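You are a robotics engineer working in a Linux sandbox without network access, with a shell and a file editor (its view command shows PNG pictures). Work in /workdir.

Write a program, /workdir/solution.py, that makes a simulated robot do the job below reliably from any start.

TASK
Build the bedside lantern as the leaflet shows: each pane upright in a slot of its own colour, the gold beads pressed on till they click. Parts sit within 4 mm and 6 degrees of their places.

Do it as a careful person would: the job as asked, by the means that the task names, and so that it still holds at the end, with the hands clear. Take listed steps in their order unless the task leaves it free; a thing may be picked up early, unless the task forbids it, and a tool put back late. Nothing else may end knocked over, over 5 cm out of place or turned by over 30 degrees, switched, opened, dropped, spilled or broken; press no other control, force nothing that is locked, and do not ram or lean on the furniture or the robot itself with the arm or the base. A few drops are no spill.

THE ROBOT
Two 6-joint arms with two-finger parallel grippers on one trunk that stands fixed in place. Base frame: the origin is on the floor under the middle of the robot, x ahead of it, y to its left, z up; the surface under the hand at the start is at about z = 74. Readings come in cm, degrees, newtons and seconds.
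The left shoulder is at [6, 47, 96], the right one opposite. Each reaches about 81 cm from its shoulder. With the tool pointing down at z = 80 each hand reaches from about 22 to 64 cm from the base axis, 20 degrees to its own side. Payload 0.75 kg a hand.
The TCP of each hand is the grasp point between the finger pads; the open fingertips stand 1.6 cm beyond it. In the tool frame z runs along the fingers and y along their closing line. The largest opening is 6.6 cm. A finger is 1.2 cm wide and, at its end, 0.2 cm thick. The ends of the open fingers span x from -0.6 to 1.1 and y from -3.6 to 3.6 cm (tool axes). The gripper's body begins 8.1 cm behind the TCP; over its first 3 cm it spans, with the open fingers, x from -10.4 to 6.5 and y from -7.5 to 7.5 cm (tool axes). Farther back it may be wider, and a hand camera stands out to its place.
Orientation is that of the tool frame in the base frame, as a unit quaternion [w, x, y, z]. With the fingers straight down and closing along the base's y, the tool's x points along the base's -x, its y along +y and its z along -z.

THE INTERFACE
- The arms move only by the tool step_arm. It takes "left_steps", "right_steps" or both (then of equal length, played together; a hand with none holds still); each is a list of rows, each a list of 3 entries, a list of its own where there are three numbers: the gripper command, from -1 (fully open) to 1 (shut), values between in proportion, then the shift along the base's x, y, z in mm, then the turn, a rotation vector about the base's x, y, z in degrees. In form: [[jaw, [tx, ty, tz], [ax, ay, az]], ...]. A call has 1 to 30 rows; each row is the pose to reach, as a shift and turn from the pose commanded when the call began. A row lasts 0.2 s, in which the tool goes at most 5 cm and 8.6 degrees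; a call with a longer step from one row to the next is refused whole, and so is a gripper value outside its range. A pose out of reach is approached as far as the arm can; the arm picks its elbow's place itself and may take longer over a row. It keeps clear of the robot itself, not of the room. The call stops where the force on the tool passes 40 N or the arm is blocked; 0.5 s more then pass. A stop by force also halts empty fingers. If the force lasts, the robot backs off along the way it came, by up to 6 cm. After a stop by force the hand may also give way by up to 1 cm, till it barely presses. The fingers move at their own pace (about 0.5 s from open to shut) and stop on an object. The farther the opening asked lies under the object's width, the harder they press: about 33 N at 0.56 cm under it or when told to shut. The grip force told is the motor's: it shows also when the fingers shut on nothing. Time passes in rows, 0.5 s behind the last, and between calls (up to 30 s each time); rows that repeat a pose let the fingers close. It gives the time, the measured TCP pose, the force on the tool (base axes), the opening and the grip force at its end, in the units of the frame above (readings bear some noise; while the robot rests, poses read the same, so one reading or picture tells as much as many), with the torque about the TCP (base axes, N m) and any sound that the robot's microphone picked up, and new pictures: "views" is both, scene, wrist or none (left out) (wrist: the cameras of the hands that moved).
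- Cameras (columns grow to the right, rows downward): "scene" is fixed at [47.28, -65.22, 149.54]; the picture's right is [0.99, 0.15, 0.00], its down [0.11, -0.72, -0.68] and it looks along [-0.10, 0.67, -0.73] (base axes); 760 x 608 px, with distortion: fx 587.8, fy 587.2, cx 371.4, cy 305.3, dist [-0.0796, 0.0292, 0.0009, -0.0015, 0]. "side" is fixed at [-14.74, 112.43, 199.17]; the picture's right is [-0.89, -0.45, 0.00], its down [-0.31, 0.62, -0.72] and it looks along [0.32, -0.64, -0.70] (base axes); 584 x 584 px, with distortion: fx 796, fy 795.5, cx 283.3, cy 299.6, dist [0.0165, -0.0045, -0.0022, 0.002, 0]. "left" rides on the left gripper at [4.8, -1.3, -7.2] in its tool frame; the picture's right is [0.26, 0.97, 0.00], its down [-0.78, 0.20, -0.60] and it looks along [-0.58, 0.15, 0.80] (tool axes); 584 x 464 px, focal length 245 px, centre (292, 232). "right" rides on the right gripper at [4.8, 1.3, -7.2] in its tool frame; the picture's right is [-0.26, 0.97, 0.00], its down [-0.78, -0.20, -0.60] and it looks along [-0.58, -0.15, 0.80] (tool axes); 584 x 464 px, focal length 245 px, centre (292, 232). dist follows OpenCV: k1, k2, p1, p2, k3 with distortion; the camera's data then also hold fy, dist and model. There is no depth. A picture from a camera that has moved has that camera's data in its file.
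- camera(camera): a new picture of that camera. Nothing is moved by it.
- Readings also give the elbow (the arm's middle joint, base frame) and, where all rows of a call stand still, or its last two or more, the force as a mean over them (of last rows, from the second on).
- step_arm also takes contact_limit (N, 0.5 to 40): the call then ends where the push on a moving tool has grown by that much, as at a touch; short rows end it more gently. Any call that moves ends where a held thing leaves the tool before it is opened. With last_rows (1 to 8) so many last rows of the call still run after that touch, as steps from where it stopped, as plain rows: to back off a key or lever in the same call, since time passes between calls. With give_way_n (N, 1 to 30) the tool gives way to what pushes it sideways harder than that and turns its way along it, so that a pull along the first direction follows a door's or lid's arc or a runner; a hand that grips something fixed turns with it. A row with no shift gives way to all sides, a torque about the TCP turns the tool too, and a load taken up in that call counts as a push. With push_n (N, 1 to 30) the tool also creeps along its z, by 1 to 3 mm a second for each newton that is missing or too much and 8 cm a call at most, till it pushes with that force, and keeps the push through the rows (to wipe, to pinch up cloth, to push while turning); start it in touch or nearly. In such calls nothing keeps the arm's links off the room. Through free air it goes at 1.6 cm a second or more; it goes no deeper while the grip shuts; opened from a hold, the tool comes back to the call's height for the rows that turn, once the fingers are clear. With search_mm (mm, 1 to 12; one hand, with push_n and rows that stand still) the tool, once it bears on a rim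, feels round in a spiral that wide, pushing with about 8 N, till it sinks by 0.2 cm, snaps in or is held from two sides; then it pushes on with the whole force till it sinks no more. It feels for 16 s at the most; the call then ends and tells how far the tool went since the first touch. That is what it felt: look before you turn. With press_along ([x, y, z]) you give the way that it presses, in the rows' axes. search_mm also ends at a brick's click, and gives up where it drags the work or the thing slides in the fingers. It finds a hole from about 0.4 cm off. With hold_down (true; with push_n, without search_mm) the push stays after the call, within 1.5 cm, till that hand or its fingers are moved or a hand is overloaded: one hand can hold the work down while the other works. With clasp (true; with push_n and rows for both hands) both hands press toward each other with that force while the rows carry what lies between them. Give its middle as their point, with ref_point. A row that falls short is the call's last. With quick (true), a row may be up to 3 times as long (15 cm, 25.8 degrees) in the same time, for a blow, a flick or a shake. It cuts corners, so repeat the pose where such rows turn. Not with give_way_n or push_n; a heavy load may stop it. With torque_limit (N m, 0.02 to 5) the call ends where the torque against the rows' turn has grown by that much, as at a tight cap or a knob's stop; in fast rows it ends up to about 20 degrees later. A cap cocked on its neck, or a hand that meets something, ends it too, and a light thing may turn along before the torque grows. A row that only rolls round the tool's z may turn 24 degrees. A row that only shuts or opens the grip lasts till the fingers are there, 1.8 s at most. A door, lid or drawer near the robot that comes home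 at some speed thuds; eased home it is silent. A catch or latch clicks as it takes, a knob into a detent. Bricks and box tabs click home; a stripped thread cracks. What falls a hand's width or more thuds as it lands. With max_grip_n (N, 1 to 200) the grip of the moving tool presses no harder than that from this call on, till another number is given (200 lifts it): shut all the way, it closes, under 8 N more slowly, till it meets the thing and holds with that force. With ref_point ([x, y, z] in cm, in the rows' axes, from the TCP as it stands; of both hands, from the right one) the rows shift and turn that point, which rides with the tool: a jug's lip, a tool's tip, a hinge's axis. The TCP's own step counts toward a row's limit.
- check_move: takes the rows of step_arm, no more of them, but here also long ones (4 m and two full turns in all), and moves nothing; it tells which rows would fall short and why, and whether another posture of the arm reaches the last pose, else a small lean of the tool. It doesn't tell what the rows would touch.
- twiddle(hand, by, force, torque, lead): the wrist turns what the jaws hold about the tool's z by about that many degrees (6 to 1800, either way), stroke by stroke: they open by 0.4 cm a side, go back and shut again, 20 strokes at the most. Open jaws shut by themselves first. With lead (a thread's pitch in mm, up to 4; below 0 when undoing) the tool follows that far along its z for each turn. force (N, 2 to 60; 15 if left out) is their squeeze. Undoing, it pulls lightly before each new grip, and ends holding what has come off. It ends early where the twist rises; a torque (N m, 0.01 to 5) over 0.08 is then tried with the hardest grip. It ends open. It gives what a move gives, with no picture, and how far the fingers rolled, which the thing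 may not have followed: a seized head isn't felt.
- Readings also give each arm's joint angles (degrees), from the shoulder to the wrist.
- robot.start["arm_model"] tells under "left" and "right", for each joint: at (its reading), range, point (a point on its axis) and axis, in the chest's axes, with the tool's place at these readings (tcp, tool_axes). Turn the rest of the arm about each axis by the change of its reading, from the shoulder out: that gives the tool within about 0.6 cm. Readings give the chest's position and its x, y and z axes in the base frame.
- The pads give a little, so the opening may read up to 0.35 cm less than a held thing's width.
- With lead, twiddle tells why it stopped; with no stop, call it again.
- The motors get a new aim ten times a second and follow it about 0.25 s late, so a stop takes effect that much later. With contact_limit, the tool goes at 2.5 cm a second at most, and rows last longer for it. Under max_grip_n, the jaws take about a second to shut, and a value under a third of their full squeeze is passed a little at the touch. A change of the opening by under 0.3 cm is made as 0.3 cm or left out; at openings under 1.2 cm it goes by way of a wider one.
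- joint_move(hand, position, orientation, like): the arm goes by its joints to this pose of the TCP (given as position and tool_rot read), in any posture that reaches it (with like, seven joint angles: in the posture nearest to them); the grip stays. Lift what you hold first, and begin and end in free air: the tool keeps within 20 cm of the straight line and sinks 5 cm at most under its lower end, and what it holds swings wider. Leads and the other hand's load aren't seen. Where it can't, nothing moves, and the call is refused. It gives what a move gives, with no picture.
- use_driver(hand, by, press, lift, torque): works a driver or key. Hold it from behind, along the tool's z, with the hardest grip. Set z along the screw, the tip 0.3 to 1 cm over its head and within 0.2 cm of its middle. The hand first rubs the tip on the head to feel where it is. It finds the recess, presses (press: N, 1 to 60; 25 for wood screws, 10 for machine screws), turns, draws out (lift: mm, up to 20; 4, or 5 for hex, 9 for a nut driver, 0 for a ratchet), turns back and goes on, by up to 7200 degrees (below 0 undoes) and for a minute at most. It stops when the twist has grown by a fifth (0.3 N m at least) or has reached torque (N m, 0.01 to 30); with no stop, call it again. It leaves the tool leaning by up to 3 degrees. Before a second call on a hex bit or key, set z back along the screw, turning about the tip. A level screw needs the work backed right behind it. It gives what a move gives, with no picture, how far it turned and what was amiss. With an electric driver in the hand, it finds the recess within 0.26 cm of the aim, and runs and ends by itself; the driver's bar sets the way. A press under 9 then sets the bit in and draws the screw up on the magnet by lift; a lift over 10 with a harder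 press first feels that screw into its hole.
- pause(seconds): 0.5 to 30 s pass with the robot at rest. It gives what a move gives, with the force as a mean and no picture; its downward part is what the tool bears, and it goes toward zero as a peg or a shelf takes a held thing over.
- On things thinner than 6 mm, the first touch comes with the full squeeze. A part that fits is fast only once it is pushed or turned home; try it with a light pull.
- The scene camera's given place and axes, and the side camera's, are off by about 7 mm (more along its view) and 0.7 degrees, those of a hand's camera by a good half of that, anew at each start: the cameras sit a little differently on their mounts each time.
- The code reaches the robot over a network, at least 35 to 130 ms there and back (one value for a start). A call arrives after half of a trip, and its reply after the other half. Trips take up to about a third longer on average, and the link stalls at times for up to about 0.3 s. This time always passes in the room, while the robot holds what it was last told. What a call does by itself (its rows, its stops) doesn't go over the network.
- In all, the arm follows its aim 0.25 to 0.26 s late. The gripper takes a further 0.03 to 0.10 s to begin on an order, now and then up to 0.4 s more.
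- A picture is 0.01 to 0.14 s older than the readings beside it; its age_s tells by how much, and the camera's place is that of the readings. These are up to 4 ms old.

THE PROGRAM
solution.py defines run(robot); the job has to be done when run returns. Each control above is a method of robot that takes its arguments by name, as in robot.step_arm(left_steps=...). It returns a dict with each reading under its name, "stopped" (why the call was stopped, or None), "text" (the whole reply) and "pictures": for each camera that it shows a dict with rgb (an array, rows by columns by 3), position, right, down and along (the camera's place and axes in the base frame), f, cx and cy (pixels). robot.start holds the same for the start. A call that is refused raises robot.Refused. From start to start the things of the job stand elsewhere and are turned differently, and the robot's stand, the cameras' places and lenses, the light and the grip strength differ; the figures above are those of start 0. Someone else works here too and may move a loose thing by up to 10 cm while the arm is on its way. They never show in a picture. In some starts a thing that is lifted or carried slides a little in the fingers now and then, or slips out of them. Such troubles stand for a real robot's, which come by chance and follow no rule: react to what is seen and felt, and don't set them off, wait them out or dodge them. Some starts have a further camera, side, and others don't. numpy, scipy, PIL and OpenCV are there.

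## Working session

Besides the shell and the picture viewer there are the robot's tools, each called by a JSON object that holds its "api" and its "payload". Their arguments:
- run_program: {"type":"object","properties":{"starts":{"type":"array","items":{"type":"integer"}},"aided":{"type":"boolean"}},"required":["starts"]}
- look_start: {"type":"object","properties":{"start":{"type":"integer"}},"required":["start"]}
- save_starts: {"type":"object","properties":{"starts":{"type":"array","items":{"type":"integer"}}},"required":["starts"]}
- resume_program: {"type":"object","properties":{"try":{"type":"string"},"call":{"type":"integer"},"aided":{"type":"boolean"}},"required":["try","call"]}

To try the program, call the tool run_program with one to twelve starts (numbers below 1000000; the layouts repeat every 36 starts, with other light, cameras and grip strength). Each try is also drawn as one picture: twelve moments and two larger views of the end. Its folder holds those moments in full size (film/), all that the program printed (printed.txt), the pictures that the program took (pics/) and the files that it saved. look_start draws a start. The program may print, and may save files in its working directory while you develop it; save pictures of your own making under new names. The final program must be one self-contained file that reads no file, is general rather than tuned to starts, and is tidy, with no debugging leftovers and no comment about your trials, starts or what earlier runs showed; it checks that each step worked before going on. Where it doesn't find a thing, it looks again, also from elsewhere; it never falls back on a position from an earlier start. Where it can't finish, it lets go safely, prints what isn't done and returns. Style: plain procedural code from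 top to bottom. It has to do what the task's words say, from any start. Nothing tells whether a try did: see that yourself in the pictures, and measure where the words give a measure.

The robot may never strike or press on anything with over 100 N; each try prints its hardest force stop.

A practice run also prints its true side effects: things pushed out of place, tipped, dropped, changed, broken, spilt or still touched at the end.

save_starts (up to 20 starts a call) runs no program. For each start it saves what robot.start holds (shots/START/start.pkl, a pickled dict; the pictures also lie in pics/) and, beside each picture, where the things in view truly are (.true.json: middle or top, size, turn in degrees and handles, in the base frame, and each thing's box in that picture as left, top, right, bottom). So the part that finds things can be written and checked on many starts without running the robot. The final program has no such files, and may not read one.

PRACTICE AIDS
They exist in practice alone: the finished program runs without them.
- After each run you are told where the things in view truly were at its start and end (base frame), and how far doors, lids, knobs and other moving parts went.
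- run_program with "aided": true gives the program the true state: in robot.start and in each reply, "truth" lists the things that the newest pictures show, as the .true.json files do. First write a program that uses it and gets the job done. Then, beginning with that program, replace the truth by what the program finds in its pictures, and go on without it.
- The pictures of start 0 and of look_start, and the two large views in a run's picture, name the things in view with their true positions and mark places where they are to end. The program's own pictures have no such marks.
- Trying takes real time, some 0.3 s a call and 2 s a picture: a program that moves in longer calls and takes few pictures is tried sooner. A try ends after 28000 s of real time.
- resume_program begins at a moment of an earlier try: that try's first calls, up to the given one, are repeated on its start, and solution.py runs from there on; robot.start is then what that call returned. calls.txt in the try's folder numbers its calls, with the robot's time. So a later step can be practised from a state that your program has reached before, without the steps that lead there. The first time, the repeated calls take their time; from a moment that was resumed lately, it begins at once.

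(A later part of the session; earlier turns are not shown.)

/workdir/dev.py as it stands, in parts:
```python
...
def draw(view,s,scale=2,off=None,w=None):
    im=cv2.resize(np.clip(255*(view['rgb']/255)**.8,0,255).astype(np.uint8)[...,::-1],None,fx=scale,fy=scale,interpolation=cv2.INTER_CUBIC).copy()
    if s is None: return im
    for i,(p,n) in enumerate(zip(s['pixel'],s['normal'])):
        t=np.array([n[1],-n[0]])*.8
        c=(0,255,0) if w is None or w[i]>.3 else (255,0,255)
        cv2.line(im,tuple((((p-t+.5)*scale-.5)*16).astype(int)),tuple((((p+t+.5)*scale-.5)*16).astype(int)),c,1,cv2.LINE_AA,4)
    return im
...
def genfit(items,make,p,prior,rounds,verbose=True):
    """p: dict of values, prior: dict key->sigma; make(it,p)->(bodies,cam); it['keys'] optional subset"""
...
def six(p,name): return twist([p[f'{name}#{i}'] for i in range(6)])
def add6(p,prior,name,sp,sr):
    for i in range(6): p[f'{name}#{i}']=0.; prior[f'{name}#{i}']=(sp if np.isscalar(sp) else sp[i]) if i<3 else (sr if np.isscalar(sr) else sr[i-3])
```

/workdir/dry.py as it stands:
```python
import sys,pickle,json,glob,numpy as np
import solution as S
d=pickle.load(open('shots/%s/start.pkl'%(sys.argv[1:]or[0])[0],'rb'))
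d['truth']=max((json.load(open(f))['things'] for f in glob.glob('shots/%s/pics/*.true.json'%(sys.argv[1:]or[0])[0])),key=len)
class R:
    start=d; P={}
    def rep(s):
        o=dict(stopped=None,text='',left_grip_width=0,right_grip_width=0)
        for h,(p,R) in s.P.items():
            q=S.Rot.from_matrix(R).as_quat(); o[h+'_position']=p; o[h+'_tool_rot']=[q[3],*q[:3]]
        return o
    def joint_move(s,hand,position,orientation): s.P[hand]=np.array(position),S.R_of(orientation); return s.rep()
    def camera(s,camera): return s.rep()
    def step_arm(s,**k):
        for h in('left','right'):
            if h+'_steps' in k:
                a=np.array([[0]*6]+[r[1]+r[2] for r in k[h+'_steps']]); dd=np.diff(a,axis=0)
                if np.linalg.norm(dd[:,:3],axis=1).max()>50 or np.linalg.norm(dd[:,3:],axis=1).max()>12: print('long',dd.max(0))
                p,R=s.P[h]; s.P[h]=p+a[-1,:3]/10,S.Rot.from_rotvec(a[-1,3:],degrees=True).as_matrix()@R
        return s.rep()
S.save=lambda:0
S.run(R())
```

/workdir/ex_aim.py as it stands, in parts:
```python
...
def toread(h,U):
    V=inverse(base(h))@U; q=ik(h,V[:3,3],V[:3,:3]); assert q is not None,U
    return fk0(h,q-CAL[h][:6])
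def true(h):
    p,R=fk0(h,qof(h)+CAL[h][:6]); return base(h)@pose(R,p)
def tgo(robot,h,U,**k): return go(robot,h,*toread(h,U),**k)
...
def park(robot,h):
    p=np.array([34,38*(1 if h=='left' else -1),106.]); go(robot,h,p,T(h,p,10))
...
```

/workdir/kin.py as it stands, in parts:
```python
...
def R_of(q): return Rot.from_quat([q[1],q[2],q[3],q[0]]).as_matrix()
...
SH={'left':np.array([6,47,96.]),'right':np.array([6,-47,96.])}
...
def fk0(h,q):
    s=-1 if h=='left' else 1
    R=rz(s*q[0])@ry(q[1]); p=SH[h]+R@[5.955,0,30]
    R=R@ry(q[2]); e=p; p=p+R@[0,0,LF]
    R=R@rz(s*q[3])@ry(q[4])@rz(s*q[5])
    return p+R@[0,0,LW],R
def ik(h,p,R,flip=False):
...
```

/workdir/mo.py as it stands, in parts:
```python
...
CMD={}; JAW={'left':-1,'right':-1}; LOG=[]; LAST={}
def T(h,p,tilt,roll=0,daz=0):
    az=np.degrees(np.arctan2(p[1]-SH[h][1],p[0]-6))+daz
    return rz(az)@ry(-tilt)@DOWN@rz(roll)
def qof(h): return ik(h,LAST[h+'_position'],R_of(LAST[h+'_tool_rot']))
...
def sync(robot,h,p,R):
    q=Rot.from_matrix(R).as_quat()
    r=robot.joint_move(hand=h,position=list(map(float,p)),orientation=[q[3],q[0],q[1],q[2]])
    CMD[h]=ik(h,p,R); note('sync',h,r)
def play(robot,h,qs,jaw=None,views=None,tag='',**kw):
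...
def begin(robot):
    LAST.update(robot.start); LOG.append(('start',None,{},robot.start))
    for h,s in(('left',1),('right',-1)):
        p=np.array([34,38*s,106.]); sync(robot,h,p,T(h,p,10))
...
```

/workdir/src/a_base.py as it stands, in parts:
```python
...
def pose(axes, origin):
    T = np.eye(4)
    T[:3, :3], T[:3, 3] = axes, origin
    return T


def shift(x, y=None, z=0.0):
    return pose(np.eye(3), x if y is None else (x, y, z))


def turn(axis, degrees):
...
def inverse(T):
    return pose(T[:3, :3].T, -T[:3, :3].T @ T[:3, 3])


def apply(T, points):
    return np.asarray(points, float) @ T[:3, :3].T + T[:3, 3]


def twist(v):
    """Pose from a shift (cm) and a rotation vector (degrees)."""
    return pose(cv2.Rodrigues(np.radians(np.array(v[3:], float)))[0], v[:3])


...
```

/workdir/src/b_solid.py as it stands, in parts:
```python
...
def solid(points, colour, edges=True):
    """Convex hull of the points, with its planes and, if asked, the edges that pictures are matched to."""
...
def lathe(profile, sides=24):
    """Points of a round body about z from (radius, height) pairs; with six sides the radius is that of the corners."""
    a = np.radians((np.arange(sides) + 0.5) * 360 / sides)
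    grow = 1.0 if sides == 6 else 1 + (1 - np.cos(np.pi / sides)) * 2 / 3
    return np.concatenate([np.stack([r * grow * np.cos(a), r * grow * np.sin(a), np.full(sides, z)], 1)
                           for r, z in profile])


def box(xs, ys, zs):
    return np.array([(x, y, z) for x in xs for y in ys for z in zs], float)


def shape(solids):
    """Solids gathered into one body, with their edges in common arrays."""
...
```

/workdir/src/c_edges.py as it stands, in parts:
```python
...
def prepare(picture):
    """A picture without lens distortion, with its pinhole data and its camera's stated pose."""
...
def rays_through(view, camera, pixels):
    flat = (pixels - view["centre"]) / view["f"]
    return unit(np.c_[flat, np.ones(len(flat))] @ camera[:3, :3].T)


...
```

View /workdir/v/a.png

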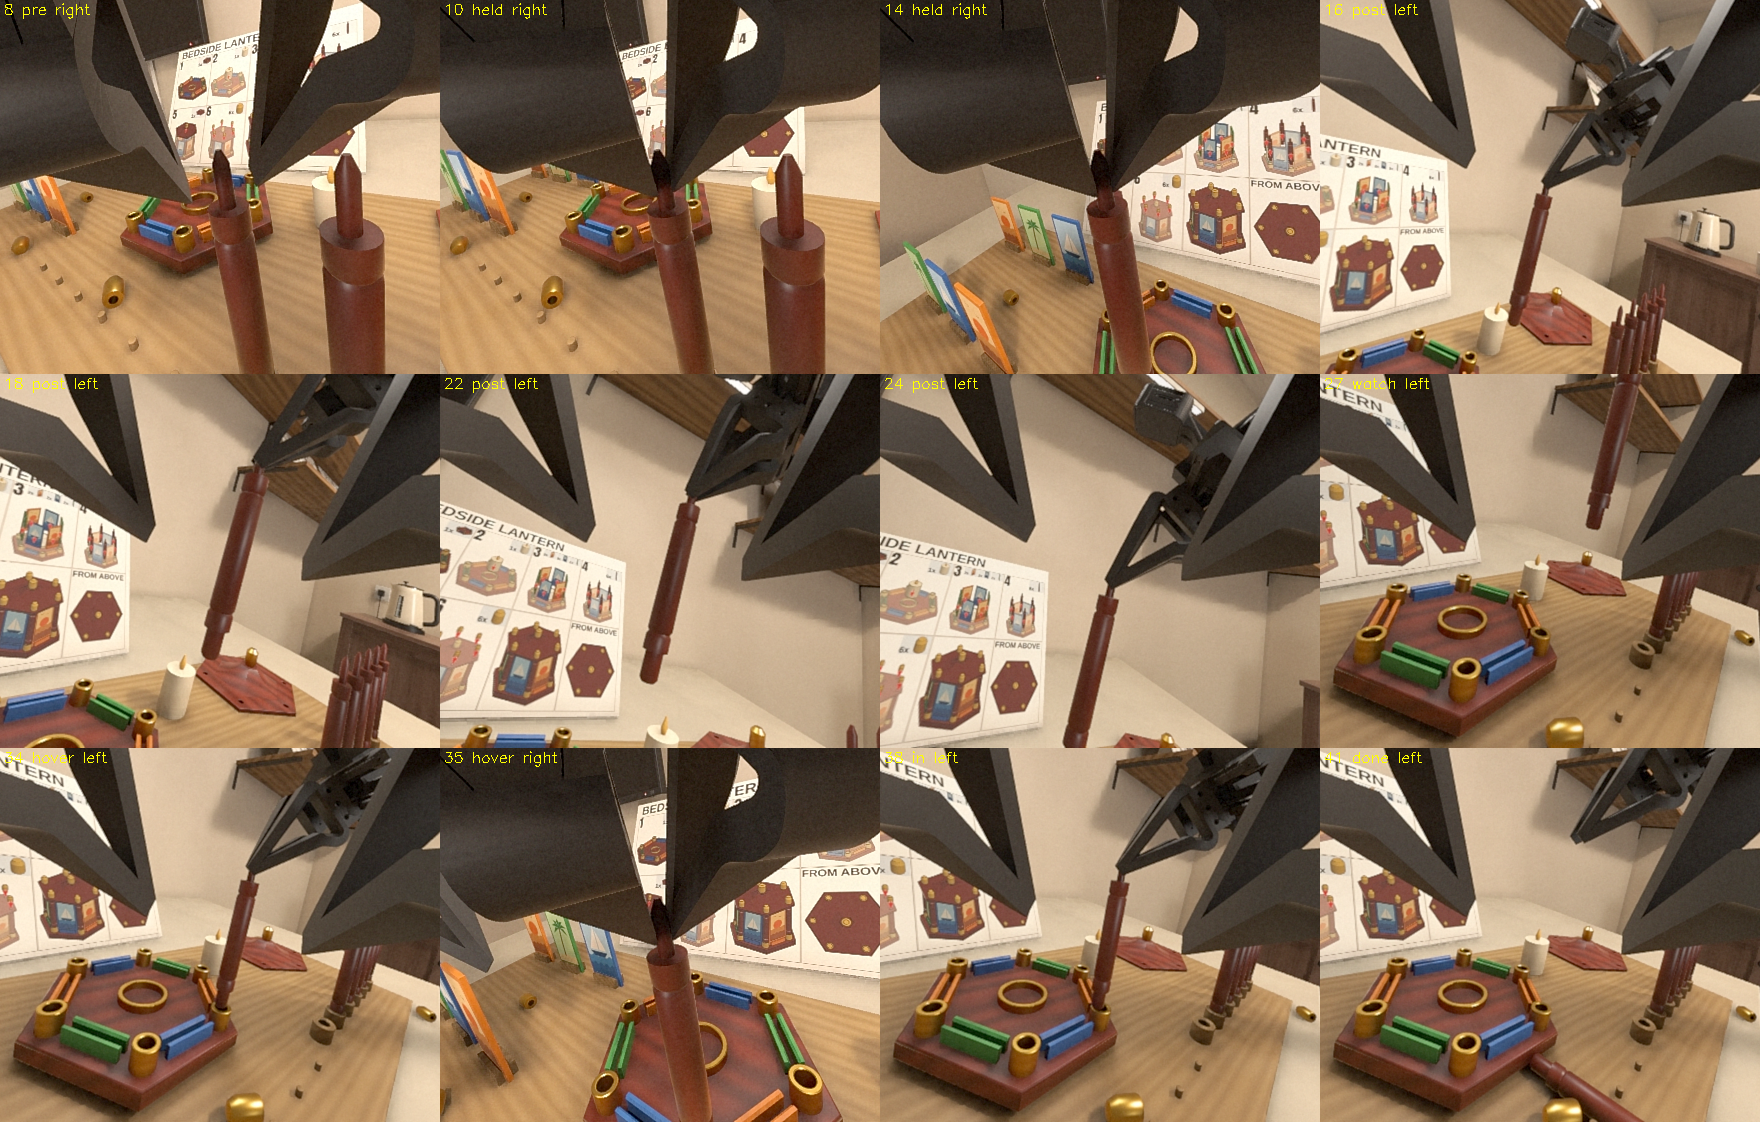

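```bash
cd /workdir && python - <<'E'
import pickle,cv2,numpy as np
log=pickle.load(open('runs/012_start0/log.pkl','rb'))
ims=[]
for i in(54,60,71,72,82,87,95,98,105,115,120,124):
    t,h=log[i][:2]
    im=log[i][3]['pictures'][h]['rgb'][::-1,::-1,::-1]
    im=(255*(im/255)**.75).astype(np.uint8)[90:,70:510].copy(); cv2.putText(im,f'{i} {t} {h}',(3,14),0,.5,(0,255,255)); ims.append(im)
cv2.imwrite('v/a.png',np.vstack([np.hstack(ims[i:i+4]) for i in(0,4,8)]))
E
```

```text
(no output)
```

View /workdir/v/a.png

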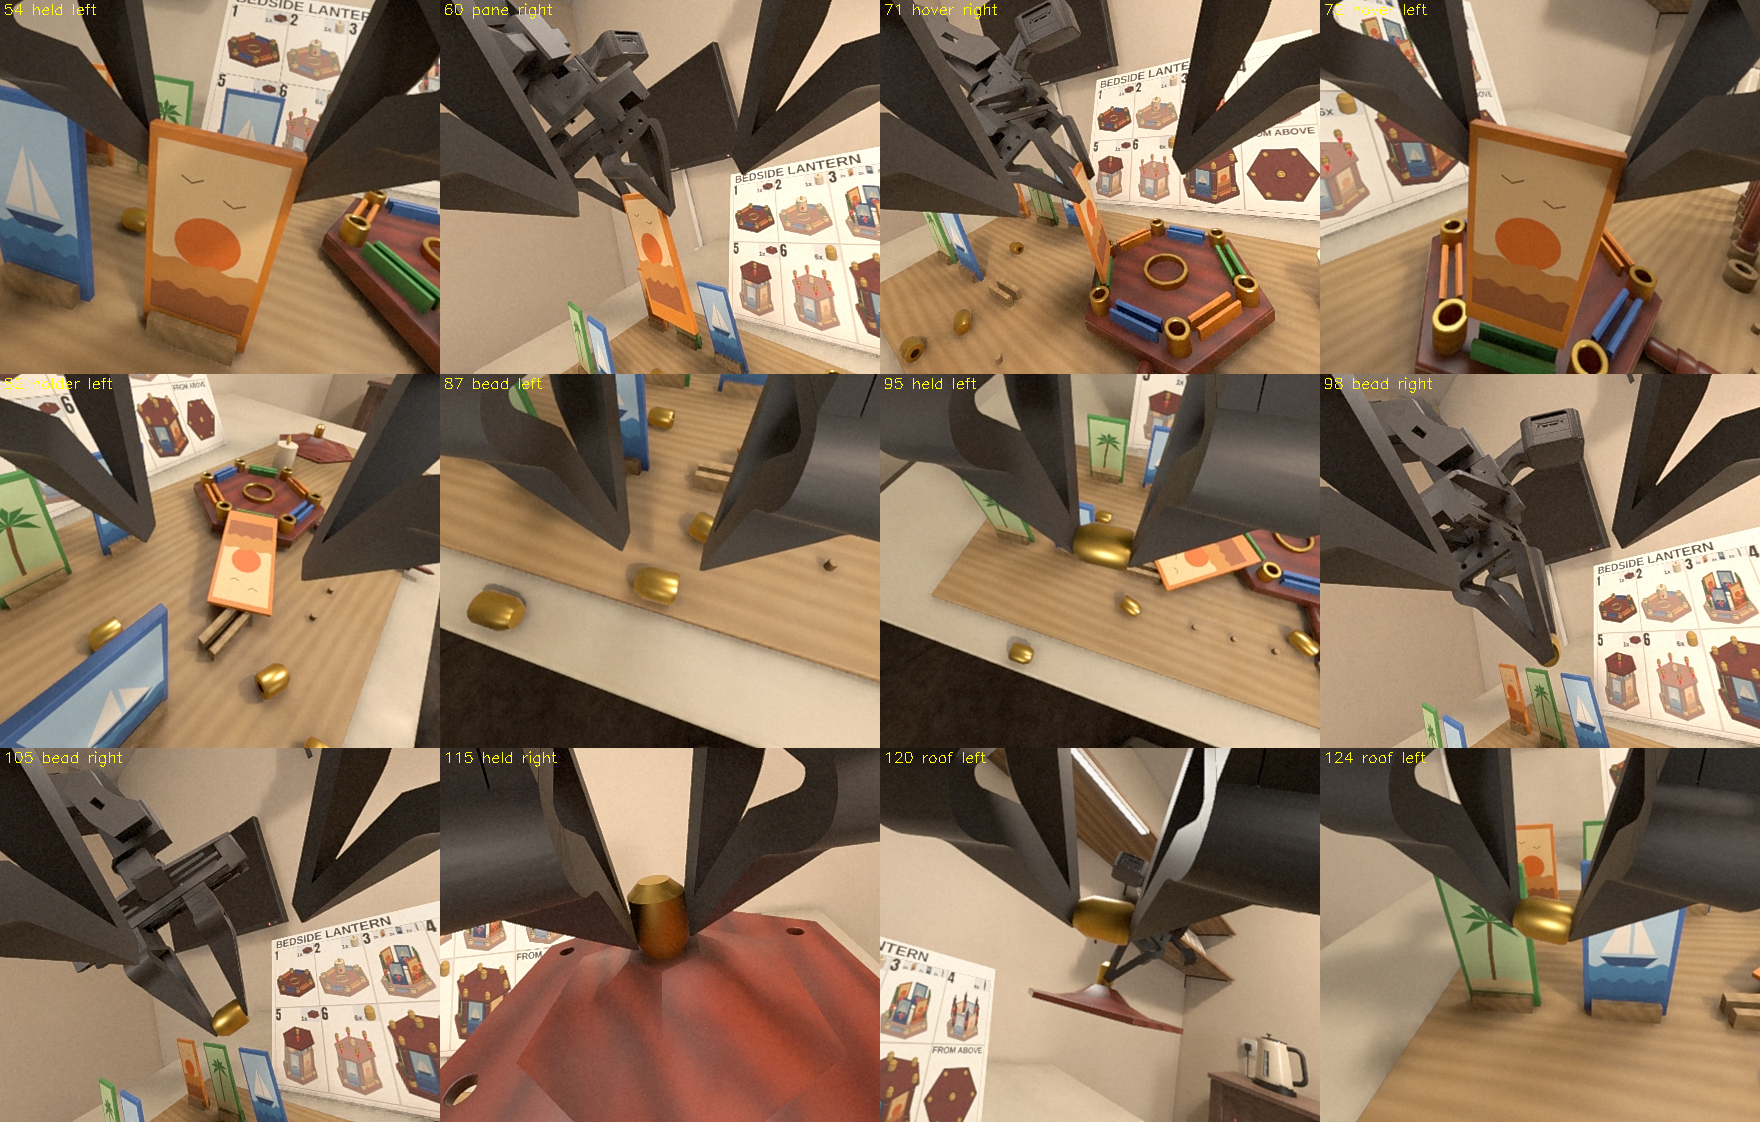

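```bash
cd /workdir
python - <<'E'
import pickle,cv2,numpy as np
log=pickle.load(open('runs/012_start0/log.pkl','rb'))
def c(i,x,y,w,h,s):
    t,hd=log[i][:2]; im=log[i][3]['pictures'][hd]['rgb'][::-1,::-1,::-1]
    im=(255*(im/255)**.65).astype(np.uint8)[90+y:90+y+h,70+x:70+x+w]; return cv2.resize(im,None,fx=s,fy=s,interpolation=cv2.INTER_CUBIC)
a=[c(18,185,220,60,80,6),c(8,300,140,90,160,3),c(95,180,130,90,80,6),c(82,185,215,120,120,4)]
b=[c(27,20,230,160,120,4),c(120,140,190,180,120,4),c(82,60,230,68,80,6)]
A=np.hstack(a);B=np.hstack(b);w=max(A.shape[1],B.shape[1])
cv2.imwrite('v/a.png',np.vstack([np.pad(x,((0,0),(0,w-x.shape[1]),(0,0))) for x in(A,B)]))
E
```

```text
(no output)
```

View /workdir/v/a.png

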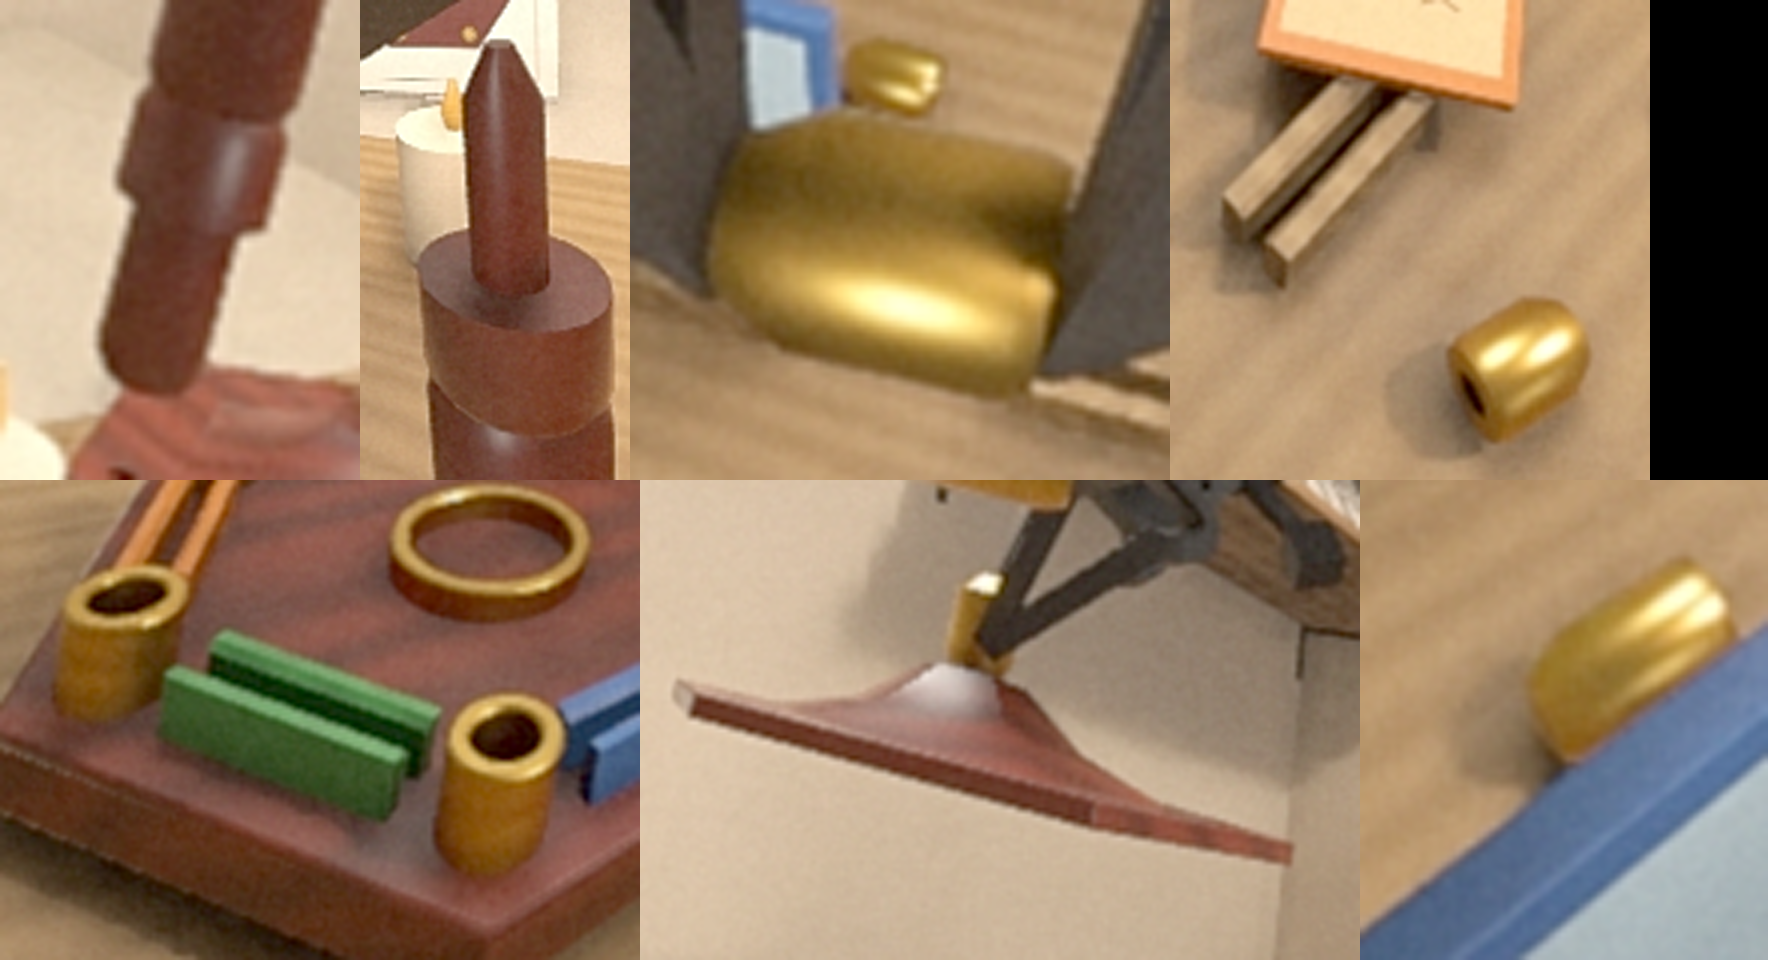

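```bash
cd /workdir && cat > t11.py <<'E'
from dev import *
import kin
from functools import lru_cache
CAL=pickle.load(open('cal.pkl','rb'))
def tool(st,h,r):
    x,m=CAL[st,h]; q=kin.ik(h,r[h+'_position'],kin.R_of(r[h+'_tool_rot'])); p,R=kin.fk0(h,q+x[:6])
    return shift(kin.SH[h])@twist(x[12:])@shift(-kin.SH[h])@pose(R,p)
def load(run):
    log=pickle.load(open(f'runs/{run}/log.pkl','rb')); out={}
    for i,(tag,h,c,r) in enumerate(log):
        if 'left_position' in r: last=r
        if i and r.get('pictures'): out[i]=dict(tag=tag,h=h,v=prepare(r['pictures'][h]),cam=tool(0,h,last)@CAL[0,h][1],tools={k:tool(0,k,last) for k in('left','right')},gap={k:last[k+'_grip_width'] for k in('left','right')})
    return log[0][3]['truth'],out
tr,A=load('012_start0'); _,B=load('009_start0')
FP=np.vstack([box((-.17,.83),(0,.13),(1.65,)),box((-2.6,2.3),(.6,2.6),(-4.6,)),box((-2.6,2.3),(.6,2.6),(-7,))])
FS=[shape([solid(FP*[1,s,1],(45,42,40),False)]) for s in(1,-1)]
def fingers(it): return [(FS[k],it['tools'][h]@shift(0,s*it['gap'][h]/2)) for h in('left','right') for k,s in((0,1),(1,-1))]
def cached(f,keys):
    g=lru_cache(None)(lambda *a:f(dict(zip(keys,a))))
    return lambda p:g(*[p[k] for k in keys])
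def crop(it,b,sc=5,n=60):
    px=it['s']['pixel']; c=((px.min(0)+px.max(0))/2*sc).astype(int); im=np.pad(draw(it['v'],it['s'],sc,w=it['W']),((n*sc,)*2,(n*sc,)*2,(0,0)))
    return im[c[1]:c[1]+2*n*sc,c[0]:c[0]+2*b*sc][::-1,::-1] if b==n else im[c[1]:c[1]+2*n*sc,c[0]+(n-b)*sc:c[0]+(n+b)*sc][::-1,::-1]
R4=[(10,[6,5,4,3,3]),(6,[3,3,2,2]),(4,[2,1.5,1,1]),(3,[1,1,.8,.7])]
if __name__=='__main__':
    C=(120,42,30)
    p=dict(TF0=.42,TC=.15,TF=.55,TG=1.8,TR=.83,TG2=2.8,TB=.79,TH0=10.8,TH=11.8,TP=.3,TP1=13.6,TP2=.1,TT=14.2); keys=list(p); prior={k:.2 for k in p}
    mk=cached(lambda g:shape([solid(lathe([(g['TF0'],0),(g['TF'],g['TC']),(g['TF'],g['TG'])]),C),solid(lathe([(g['TR'],g['TG']),(g['TR'],g['TG2'])]),C),solid(lathe([(g['TB'],g['TG2']),(g['TB'],g['TH0'])]),C),solid(lathe([(g['TR'],g['TH0']),(g['TR'],g['TH'])]),C),solid(lathe([(g['TP'],g['TH']),(g['TP'],g['TP1']),(g['TP2'],g['TT'])],16),C)]),keys)
    L=inverse(A[10]['tools']['right'])@shift(38.5,-12,74.6+13)
    add6(p,prior,'L',.2,2)
    items=[]
    for i in(14,16,18,22,24,27,34,35):
        it=A[i]; it.update(own=['L',f'c{i}'],wanted=[0],kind='held',i=i); add6(p,prior,f'c{i}',.05 if it['h']=='left' else .01,.12 if it['h']=='left' else .03); items.append(it)
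    for i,it in [(8,A[8])]+[(1000+k,B[k]) for k in B if B[k]['tag']=='part'][4:6]:
        it.update(own=[f'c{i}'],wanted=range(6),kind='row',i=i); add6(p,prior,f'c{i}',.1,.15); items.append(it)
    def make(it,p):
        cam=it['cam']@six(p,f"c{it['i']}")
        if it['kind']=='held': return [(mk(p),it['tools']['right']@L@six(p,'L')@shift(0,0,-13))]+fingers(it),cam
        return [(mk(p),shift(38.5,-12-4.4*k,74.6)) for k in range(6)]+fingers(it),cam
    genfit(items,make,p,prior,R4)
    print(np.array([v for k,v in p.items() if '#' in k]).reshape(-1,6))
    it=A[34]; T=make(it,p)[0][0][1]; print('post at hover',T[:3,3],T[:3,2],'socket',[44.75,-.9])
    cv2.imwrite('v/a.png',np.hstack([crop(items[k],w,3,130) for k,w in((2,50),(3,40),(6,40),(8,130))]))
E
python t11.py
```

```text
W 0.667 rms 1.067
W 0.650 rms 0.637
W 0.617 rms 0.407
W 0.595 rms 0.359
{'TF0': 0.408, 'TC': 0.114, 'TF': 0.564, 'TG': 1.767, 'TR': 0.832, 'TG2': 3.001, 'TB': 0.824, 'TH0': 10.807, 'TH': 11.757, 'TP': 0.335, 'TP1': 13.587, 'TP2': 0.147, 'TT': 14.097}
[[ 0.1   0.07 -0.05  0.62 -1.47  1.14]
 [-0.    0.    0.   -0.   -0.    0.  ]
 [-0.07 -0.03 -0.05  0.12 -0.17  0.05]
 [-0.01 -0.   -0.01 -0.   -0.02  0.05]
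 [-0.01  0.03  0.01 -0.07 -0.02 -0.03]
 [ 0.03  0.02 -0.01 -0.03  0.06  0.  ]
 [ 0.02 -0.05 -0.03  0.1   0.01 -0.04]
 [-0.01 -0.04 -0.01  0.09 -0.03 -0.02]
 [-0.    0.   -0.   -0.   -0.01 -0.01]
 [ 0.04 -0.01 -0.    0.03  0.21 -0.13]
 [ 0.08 -0.08 -0.08 -0.02 -0.02 -0.06]
 [ 0.12  0.01 -0.13  0.13  0.03 -0.17]]
post at hover [44.94 -0.77 78.44] [-0.02 -0.01  1.  ] socket [44.75, -0.9]
```

View /workdir/v/a.png

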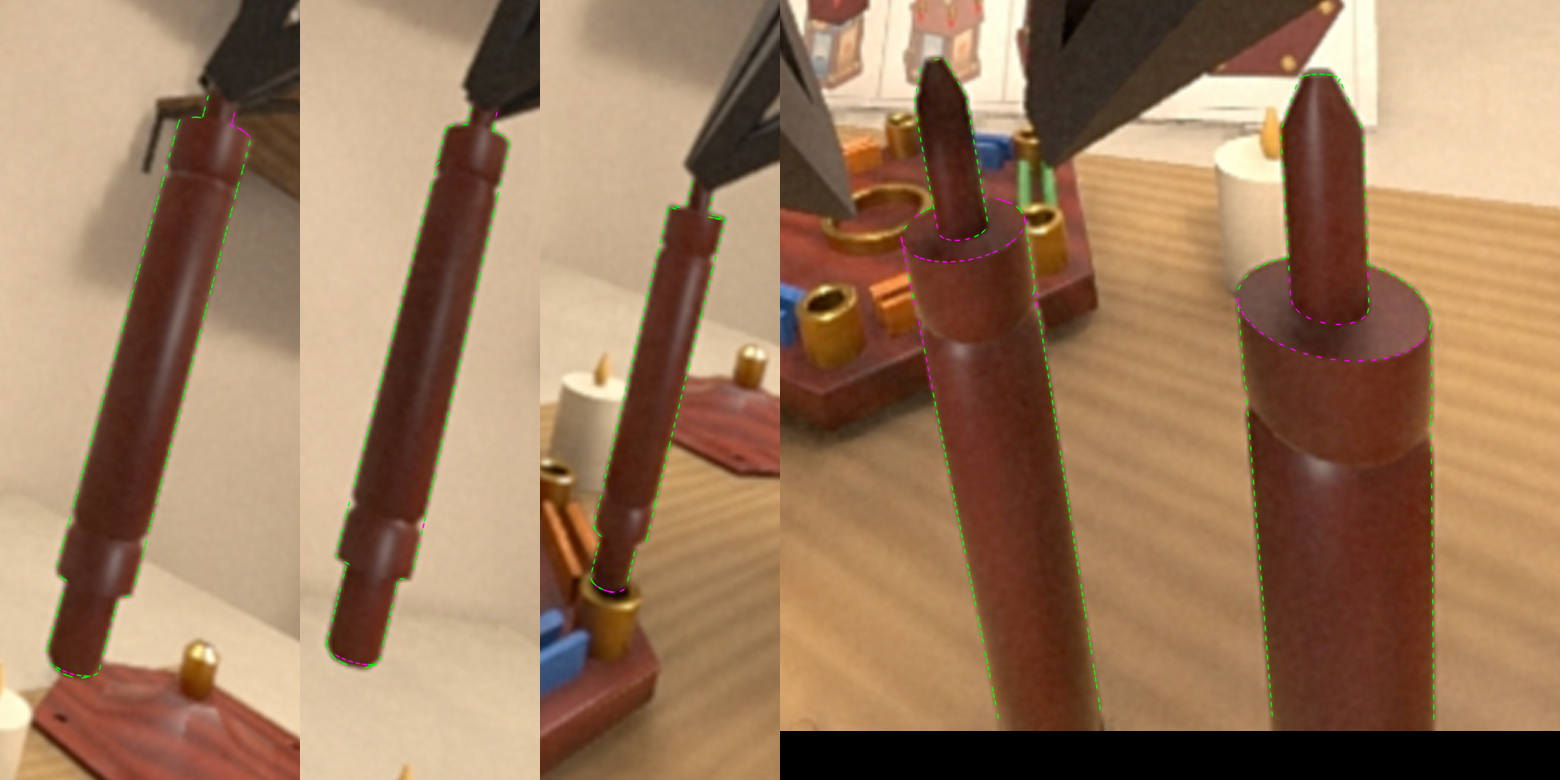

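```bash
cd /workdir && cat > t12.py <<'E'
from t11 import *
from collections import Counter
print(Counter((t['name'],tuple(t['size'])) for f in glob.glob('shots/*/pics/000_side.true.json') for t in json.load(open(f))['things']))
# roof
C=(150,58,42)
p=dict(FR=9.57,FH=.53,FC=6.3,FM=3.2,FMZ=1.7,FD=1.5,FE=2.9,FK=1.05,FK1=5.1,FK2=.6,FT=5.7,FO=.42,FS=7.8); keys=list(p); prior={k:.3 for k in p}
def roof(g):
    s=[solid(lathe([(g['FR'],0),(g['FR'],g['FH'])],6),C),solid(lathe([(g['FC'],g['FH']),(g['FM'],g['FMZ'])],6),C),solid(lathe([(g['FM'],g['FMZ']),(g['FD'],g['FE'])],6),C),
       solid(lathe([(g['FK'],g['FE']),(g['FK'],g['FK1']),(g['FK2'],g['FT'])]),BRASS)]
    for k in range(6): s.append(solid(apply(turn('z',60*k+30)@shift(g['FS'],0),lathe([(g['FO'],g['FH']-.02),(g['FO'],g['FH']+.003)],16)),DARK))
    return shape(s)
mk=cached(roof,keys); R0=shift(56.7,-28.8,74.6)@turn('z',-88)
L=inverse(A[112]['tools']['right'])@R0; add6(p,prior,'L',.2,2); add6(p,prior,'R',[.1,.1,.01],[.01,.01,1])
items=[]
for i in(115,117,120):
    it=A[i]; it.update(own=['L',f'c{i}'],wanted=[0],kind='held',i=i); add6(p,prior,f'c{i}',.1 if it['h']=='left' else .01,.2 if it['h']=='left' else .03); items.append(it)
for i,it in [(1000+k,B[k]) for k in B if B[k]['tag']=='part'][:6]:
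    it.update(own=['R',f'c{i}'],wanted=[0],kind='row',i=i); add6(p,prior,f'c{i}',.1,.15); items.append(it)
BD=shape([solid(box((31.5,64.4),(-38.8,44.8),(74,74.6)),WOOD,False)])
def make(it,p):
    cam=it['cam']@six(p,f"c{it['i']}")
    if it['kind']=='held': return [(mk(p),it['tools']['right']@L@shift(0,0,4)@six(p,'L')@shift(0,0,-4))]+fingers(it),cam
    return [(mk(p),R0@six(p,'R')),(BD,np.eye(4))]+fingers(it),cam
genfit(items,make,p,prior,R4); print(np.array([v for k,v in p.items() if '#' in k]).reshape(-1,6)[:5])
a=np.hstack([crop(items[k],w,2,120) for k,w in((0,200),(2,100),(4,170))])
# bead
p=dict(Q0=.78,Q1=.5,QR=.9,Q2=1.5,QR2=.75,Q3=2.0,QE=.4,QL=2.35,QH=.36); keys=list(p); prior={k:.2 for k in p}
mk=cached(lambda g:shape([solid(lathe([(g['Q0'],0),(g['QR'],g['Q1']),(g['QR'],g['Q2']),(g['QR2'],g['Q3']),(g['QE'],g['QL'])]),(190,135,30)),solid(lathe([(g['QH'],-.003),(g['QH'],.02)],16),DARK)]),keys)
def onplane(it,px,z):
    px=np.array([[583-70-px[0],463-90-px[1]]],float); d=rays_through(it['v'],it['cam'],px)[0]; e=it['cam'][:3,3]; return e+d*(z-e[2])/d[2]
items=[];P0={}
P0['a']=shift(32.6,23.6,75.5)@turn('z',92)@turn('y',90)
c=onplane(A[82],(272,307),75.5); print(c); P0['b']=shift(c)@turn('z',0)@turn('y',90)
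c=onplane(A[8],(113,292),75.5); print(c); P0['c']=shift(c)@turn('z',25)@turn('y',90)
P0['h']=inverse(A[92]['tools']['left'])@P0['a']
for n in P0: add6(p,prior,n,.3,20)
parts=[k for k in B if B[k]['tag']=='part']
for i,it,n in((84,A[84],'a'),(87,A[87],'a'),(92,A[92],'a'),(82,A[82],'b'),(841,dict(A[84]),'b'),(8,A[8],'c'),(1001,B[parts[-1]],'c'),(1002,B[parts[-2]],'c'),(27,A[27],'c'),(95,A[95],'h'),(120,dict(A[120]),'h'),(105,A[105],'h'),(98,A[98],'h')):
    it.update(own=[n,f'c{i}'],wanted=[0],kind=n,i=i); add6(p,prior,f'c{i}',.01 if (n,it['h'])==('h','left') else .07,.05); items.append(it)
def make(it,p):
    n=it['kind']; T=P0[n]@six(p,n)@shift(0,0,-1.2)
    return [(mk(p),it['tools']['left']@T if n=='h' else T),(BD,np.eye(4))]+fingers(it),it['cam']@six(p,f"c{it['i']}")
genfit(items,make,p,prior,R4); print(np.array([v for k,v in p.items() if '#' in k]).reshape(-1,6)[:4])
b=np.hstack([crop(items[k],w,4,45) for k,w in((1,35),(2,45),(3,35),(5,30),(6,35),(9,55))])
cv2.imwrite('v/a.png',np.vstack([a,b]))
E
python t12.py
```

```text
Counter({('lantern post', (1.7, 1.7, 14.2)): 216, ('green pane', (5.7, 0.5, 11.6)): 72, ('blue pane', (5.7, 0.5, 11.6)): 72, ('orange pane', (5.7, 0.5, 11.6)): 72, ('lantern plinth', (19.6, 17.0, 3.8)): 36, ('electric candle', (3.8, 3.8, 6.8)): 36, ('lantern roof', (18.8, 16.6, 5.7)): 36, ('gold bead', (1.8, 1.8, 2.4)): 36})
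W 0.757 rms 0.761
W 0.737 rms 0.585
W 0.707 rms 0.338
W 0.685 rms 0.288
{'FR': 9.574, 'FH': 0.522, 'FC': 6.223, 'FM': 3.133, 'FMZ': 1.517, 'FD': 1.17, 'FE': 3.211, 'FK': 1.087, 'FK1': 5.143, 'FK2': 0.588, 'FT': 5.648, 'FO': 0.457, 'FS': 7.794}
[[-0.05  0.24  0.06  0.08 -0.17  1.12]
 [-0.01  0.12  0.   -0.    0.   -0.03]
 [-0.   -0.   -0.    0.   -0.   -0.  ]
 [ 0.    0.    0.   -0.01  0.    0.  ]
 [-0.    0.05 -0.03 -0.04  0.06 -0.15]]
[36.94 21.6  75.5 ]
[38.59  2.05 75.5 ]
W 0.749 rms 1.609
W 0.762 rms 1.024
W 0.696 rms 0.537
W 0.673 rms 0.426
{'Q0': 0.758, 'Q1': 0.191, 'QR': 0.84, 'Q2': 1.576, 'QR2': 0.775, 'Q3': 1.875, 'QE': 0.535, 'QL': 2.286, 'QH': 0.362}
[[  0.15  -0.09   0.11  -0.37  -0.64  -6.87]
 [  0.28  -0.07   0.13 -16.07   4.42   0.76]
 [  0.09   0.28   0.4  -33.05  -0.21   4.51]
 [  0.1    0.01   0.05  -0.51   0.58   3.39]]
```

View /workdir/v/a.png

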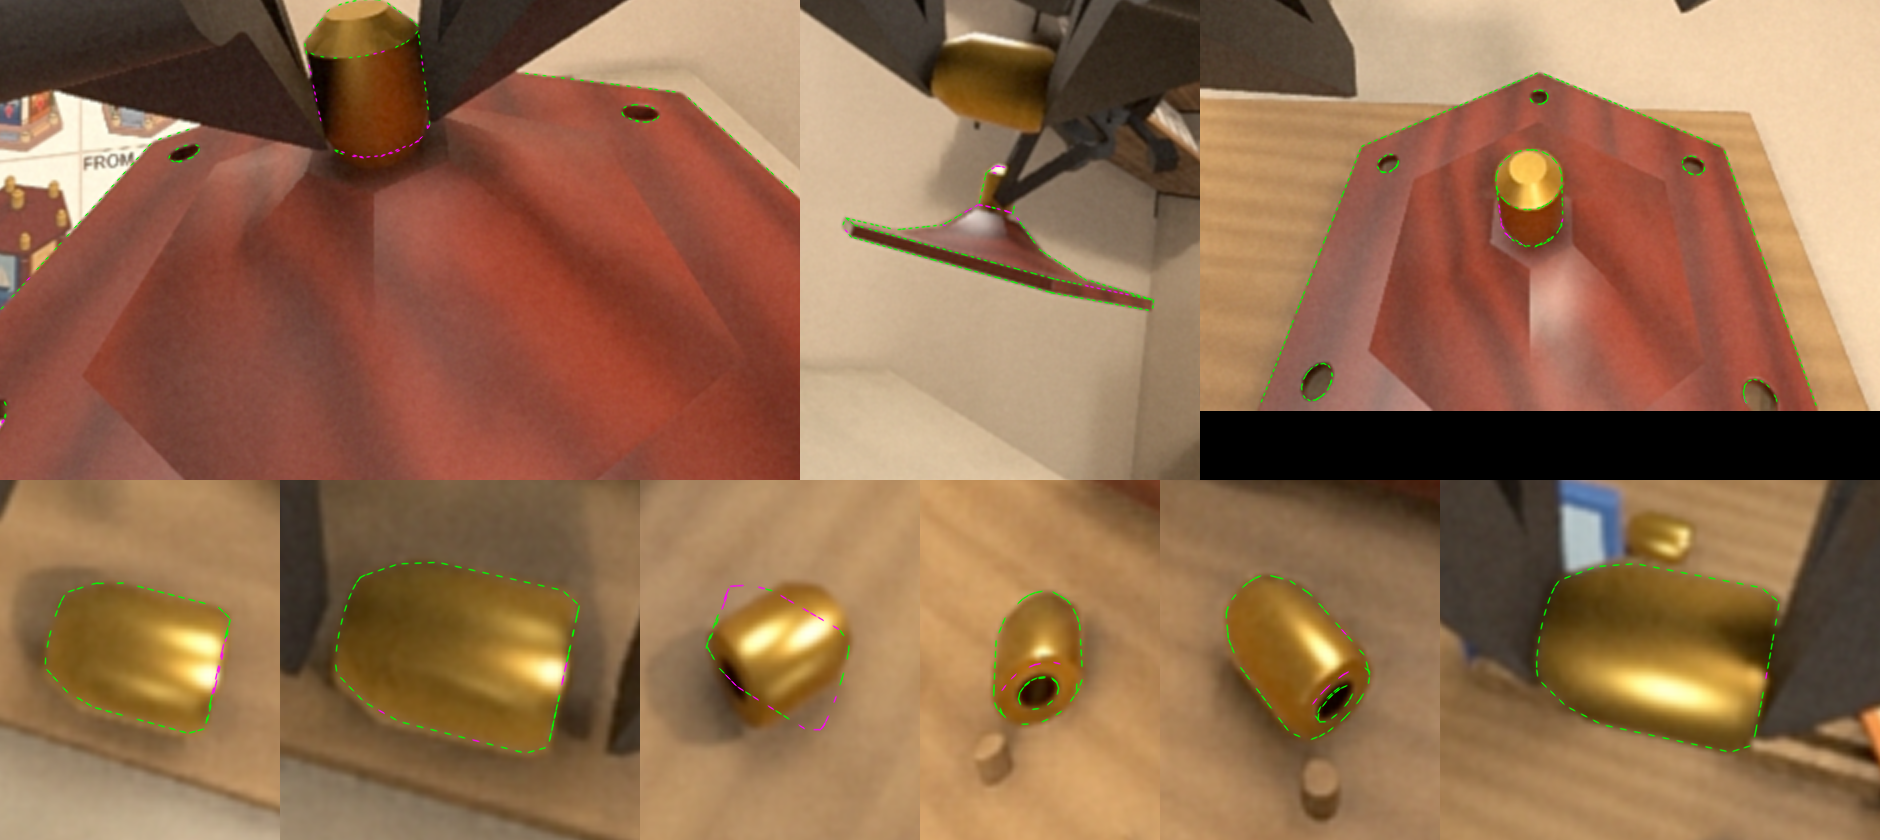

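```bash
cd /workdir
cat > ex9.py <<'E'
def run(robot):
    begin(robot); h='right'; out=[]; rng=np.random.default_rng(0)
    for k,(g,tilt,roll,daz) in enumerate((([58,-46,75.3],30,0,0),([62,-48,75.3],40,20,40),([50,-47,75.3],15,0,0),([60,-52,75.3],40,-20,-50))):
        g=np.array(g); U=pose(T(h,g,tilt,roll,daz),g)
        tgo(robot,h,shift(0,0,25)@U,jaw=1); tgo(robot,h,shift(0,0,4)@U,line=True); tgo(robot,h,U,line=True)
        p,R=fk0(h,CMD[h]); out.append((k,CMD[h].copy(),qof(h),LAST[h+'_contact_force'],LAST[h+'_ft_torque']))
        for d in([0,0,-1],[0,0,-2],[-.5,0,-3],[-1,0,-4],[-1,1,-4],[-1,2,-4],[-1,0,-5],[-1,-2,-5],[-2,-1,-5],[-1,0,-6],[-1,0,-3],[0,0,0]):
            r=play(robot,h,[ik(h,p+d,R)]*4); out.append((k,CMD[h].copy(),qof(h),LAST[h+'_contact_force'],LAST[h+'_ft_torque']))
            if r['stopped']: break
        sync(robot,h,*toread(h,shift(0,0,8)@U)); tgo(robot,h,shift(0,0,25)@U,line=True)
    pickle.dump(out,open('dyn.pkl','wb'))
    park(robot,h)
    for q in([20,-20,110,0,10,0],[20,-10,140,90,40,-90],[20,-10,140,130,60,-130],[20,-10,140,130,90,-130],[20,-10,100,0,110,175],[20,-10,100,0,90,175],[20,-10,100,0,70,175],[20,-10,100,0,120,0],[20,-10,100,0,110,90],[70,-10,130,0,50,0],[85,0,120,0,60,0],[50,-30,150,0,30,0],[50,-10,140,0,50,0],[20,-40,160,0,20,0],[60,10,130,0,40,0]):
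        q=np.array(q,float); p0,R0=fk0(h,CMD[h]); rows=[]
        for t in np.arange(1,21)/20:
            p,R=fk0(h,CMD[h]+(q-CMD[h])*t); rows.append([1,list((p-p0)*10),list(Rot.from_matrix(R@R0.T).as_rotvec(degrees=True))])
        r=robot.check_move(right_steps=rows); print(q,p.round(0),r['text'][:230])
    print(r.keys())
E
cat src/a_base.py kin.py mo.py ex_aim.py ex9.py > solution.py; sed -i "s/    def camera/    def check_move(s,**k): return s.rep()\n    def camera/" dry.py; python dry.py; rm -f dyn.pkl; python - <<'E'
import pickle,numpy as np
log=pickle.load(open('/workdir/runs/012_start0/log.pkl','rb'))
for l in log[119:124]: print(l[0],l[2]['left'].round(0),l[3].get('left_joint angles'),l[3].get('right_position'),l[3].get('left_position'))
E
```

```text
[ 20. -20. 110.   0.  10.   0.] [ 48. -32. 123.] 
[ 20. -10. 140.  90.  40. -90.] [ 35. -23.  97.] 
[  20.  -10.  140.  130.   60. -130.] [ 38. -21. 109.] 
[  20.  -10.  140.  130.   90. -130.] [ 31. -22. 117.] 
[ 20. -10. 100.   0. 110. 175.] [ 28. -39. 108.] 
[ 20. -10. 100.   0.  90. 175.] [ 35. -37. 107.] 
[ 20. -10. 100.   0.  70. 175.] [ 41. -34. 108.] 
[ 20. -10. 100.   0. 120.   0.] [ 25. -40. 109.] 
[ 20. -10. 100.   0. 110.  90.] [ 28. -39. 108.] 
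[ 70. -10. 130.   0.  50.   0.] [ 16. -19.  92.] 
[ 85.   0. 120.   0.  60.   0.] [  9. -15.  91.] 
[ 50. -30. 150.   0.  30.   0.] [ 23. -27.  93.] 
[ 50. -10. 140.   0.  50.   0.] [ 21. -29.  87.] 
[ 20. -40. 160.   0.  20.   0.] [ 29. -39.  93.] 
[ 60.  10. 130.   0.  40.   0.] [ 21. -21.  82.] 
dict_keys(['stopped', 'text', 'left_grip_width', 'right_grip_width', 'left_position', 'left_tool_rot', 'right_position', 'right_tool_rot'])
go [  56.  -12.  141. -176.   27.  175.] [55.6, -11.8, 0.0, 141.0, -175.3, 26.2, 174.4] [45.9, -6.67, 103.58] [30.53, 12.41, 103.1]
roof [  56.  -12.  141. -176.   27.  175.] None None None
go [ 52.  -1. 142. -33.  44.  28.] [51.8, -1.4, 0.0, 141.6, -32.7, 44.3, 27.6] [45.9, -6.67, 103.58] [27.11, 32.34, 84.58]
go [  48.    9.  143.  110.   62. -119.] [50.9, 0.5, 0.0, 141.7, -5.8, 47.5, -0.5] [45.9, -6.67, 103.58] [20.56, 31.39, 82.6]
go [  46.   13.  143.  167.   69. -178.] [38.1, 0.4, 0.0, 137.7, -49.6, 32.3, 69.9] [45.9, -6.67, 103.58] [36.48, 33.46, 86.45]
```

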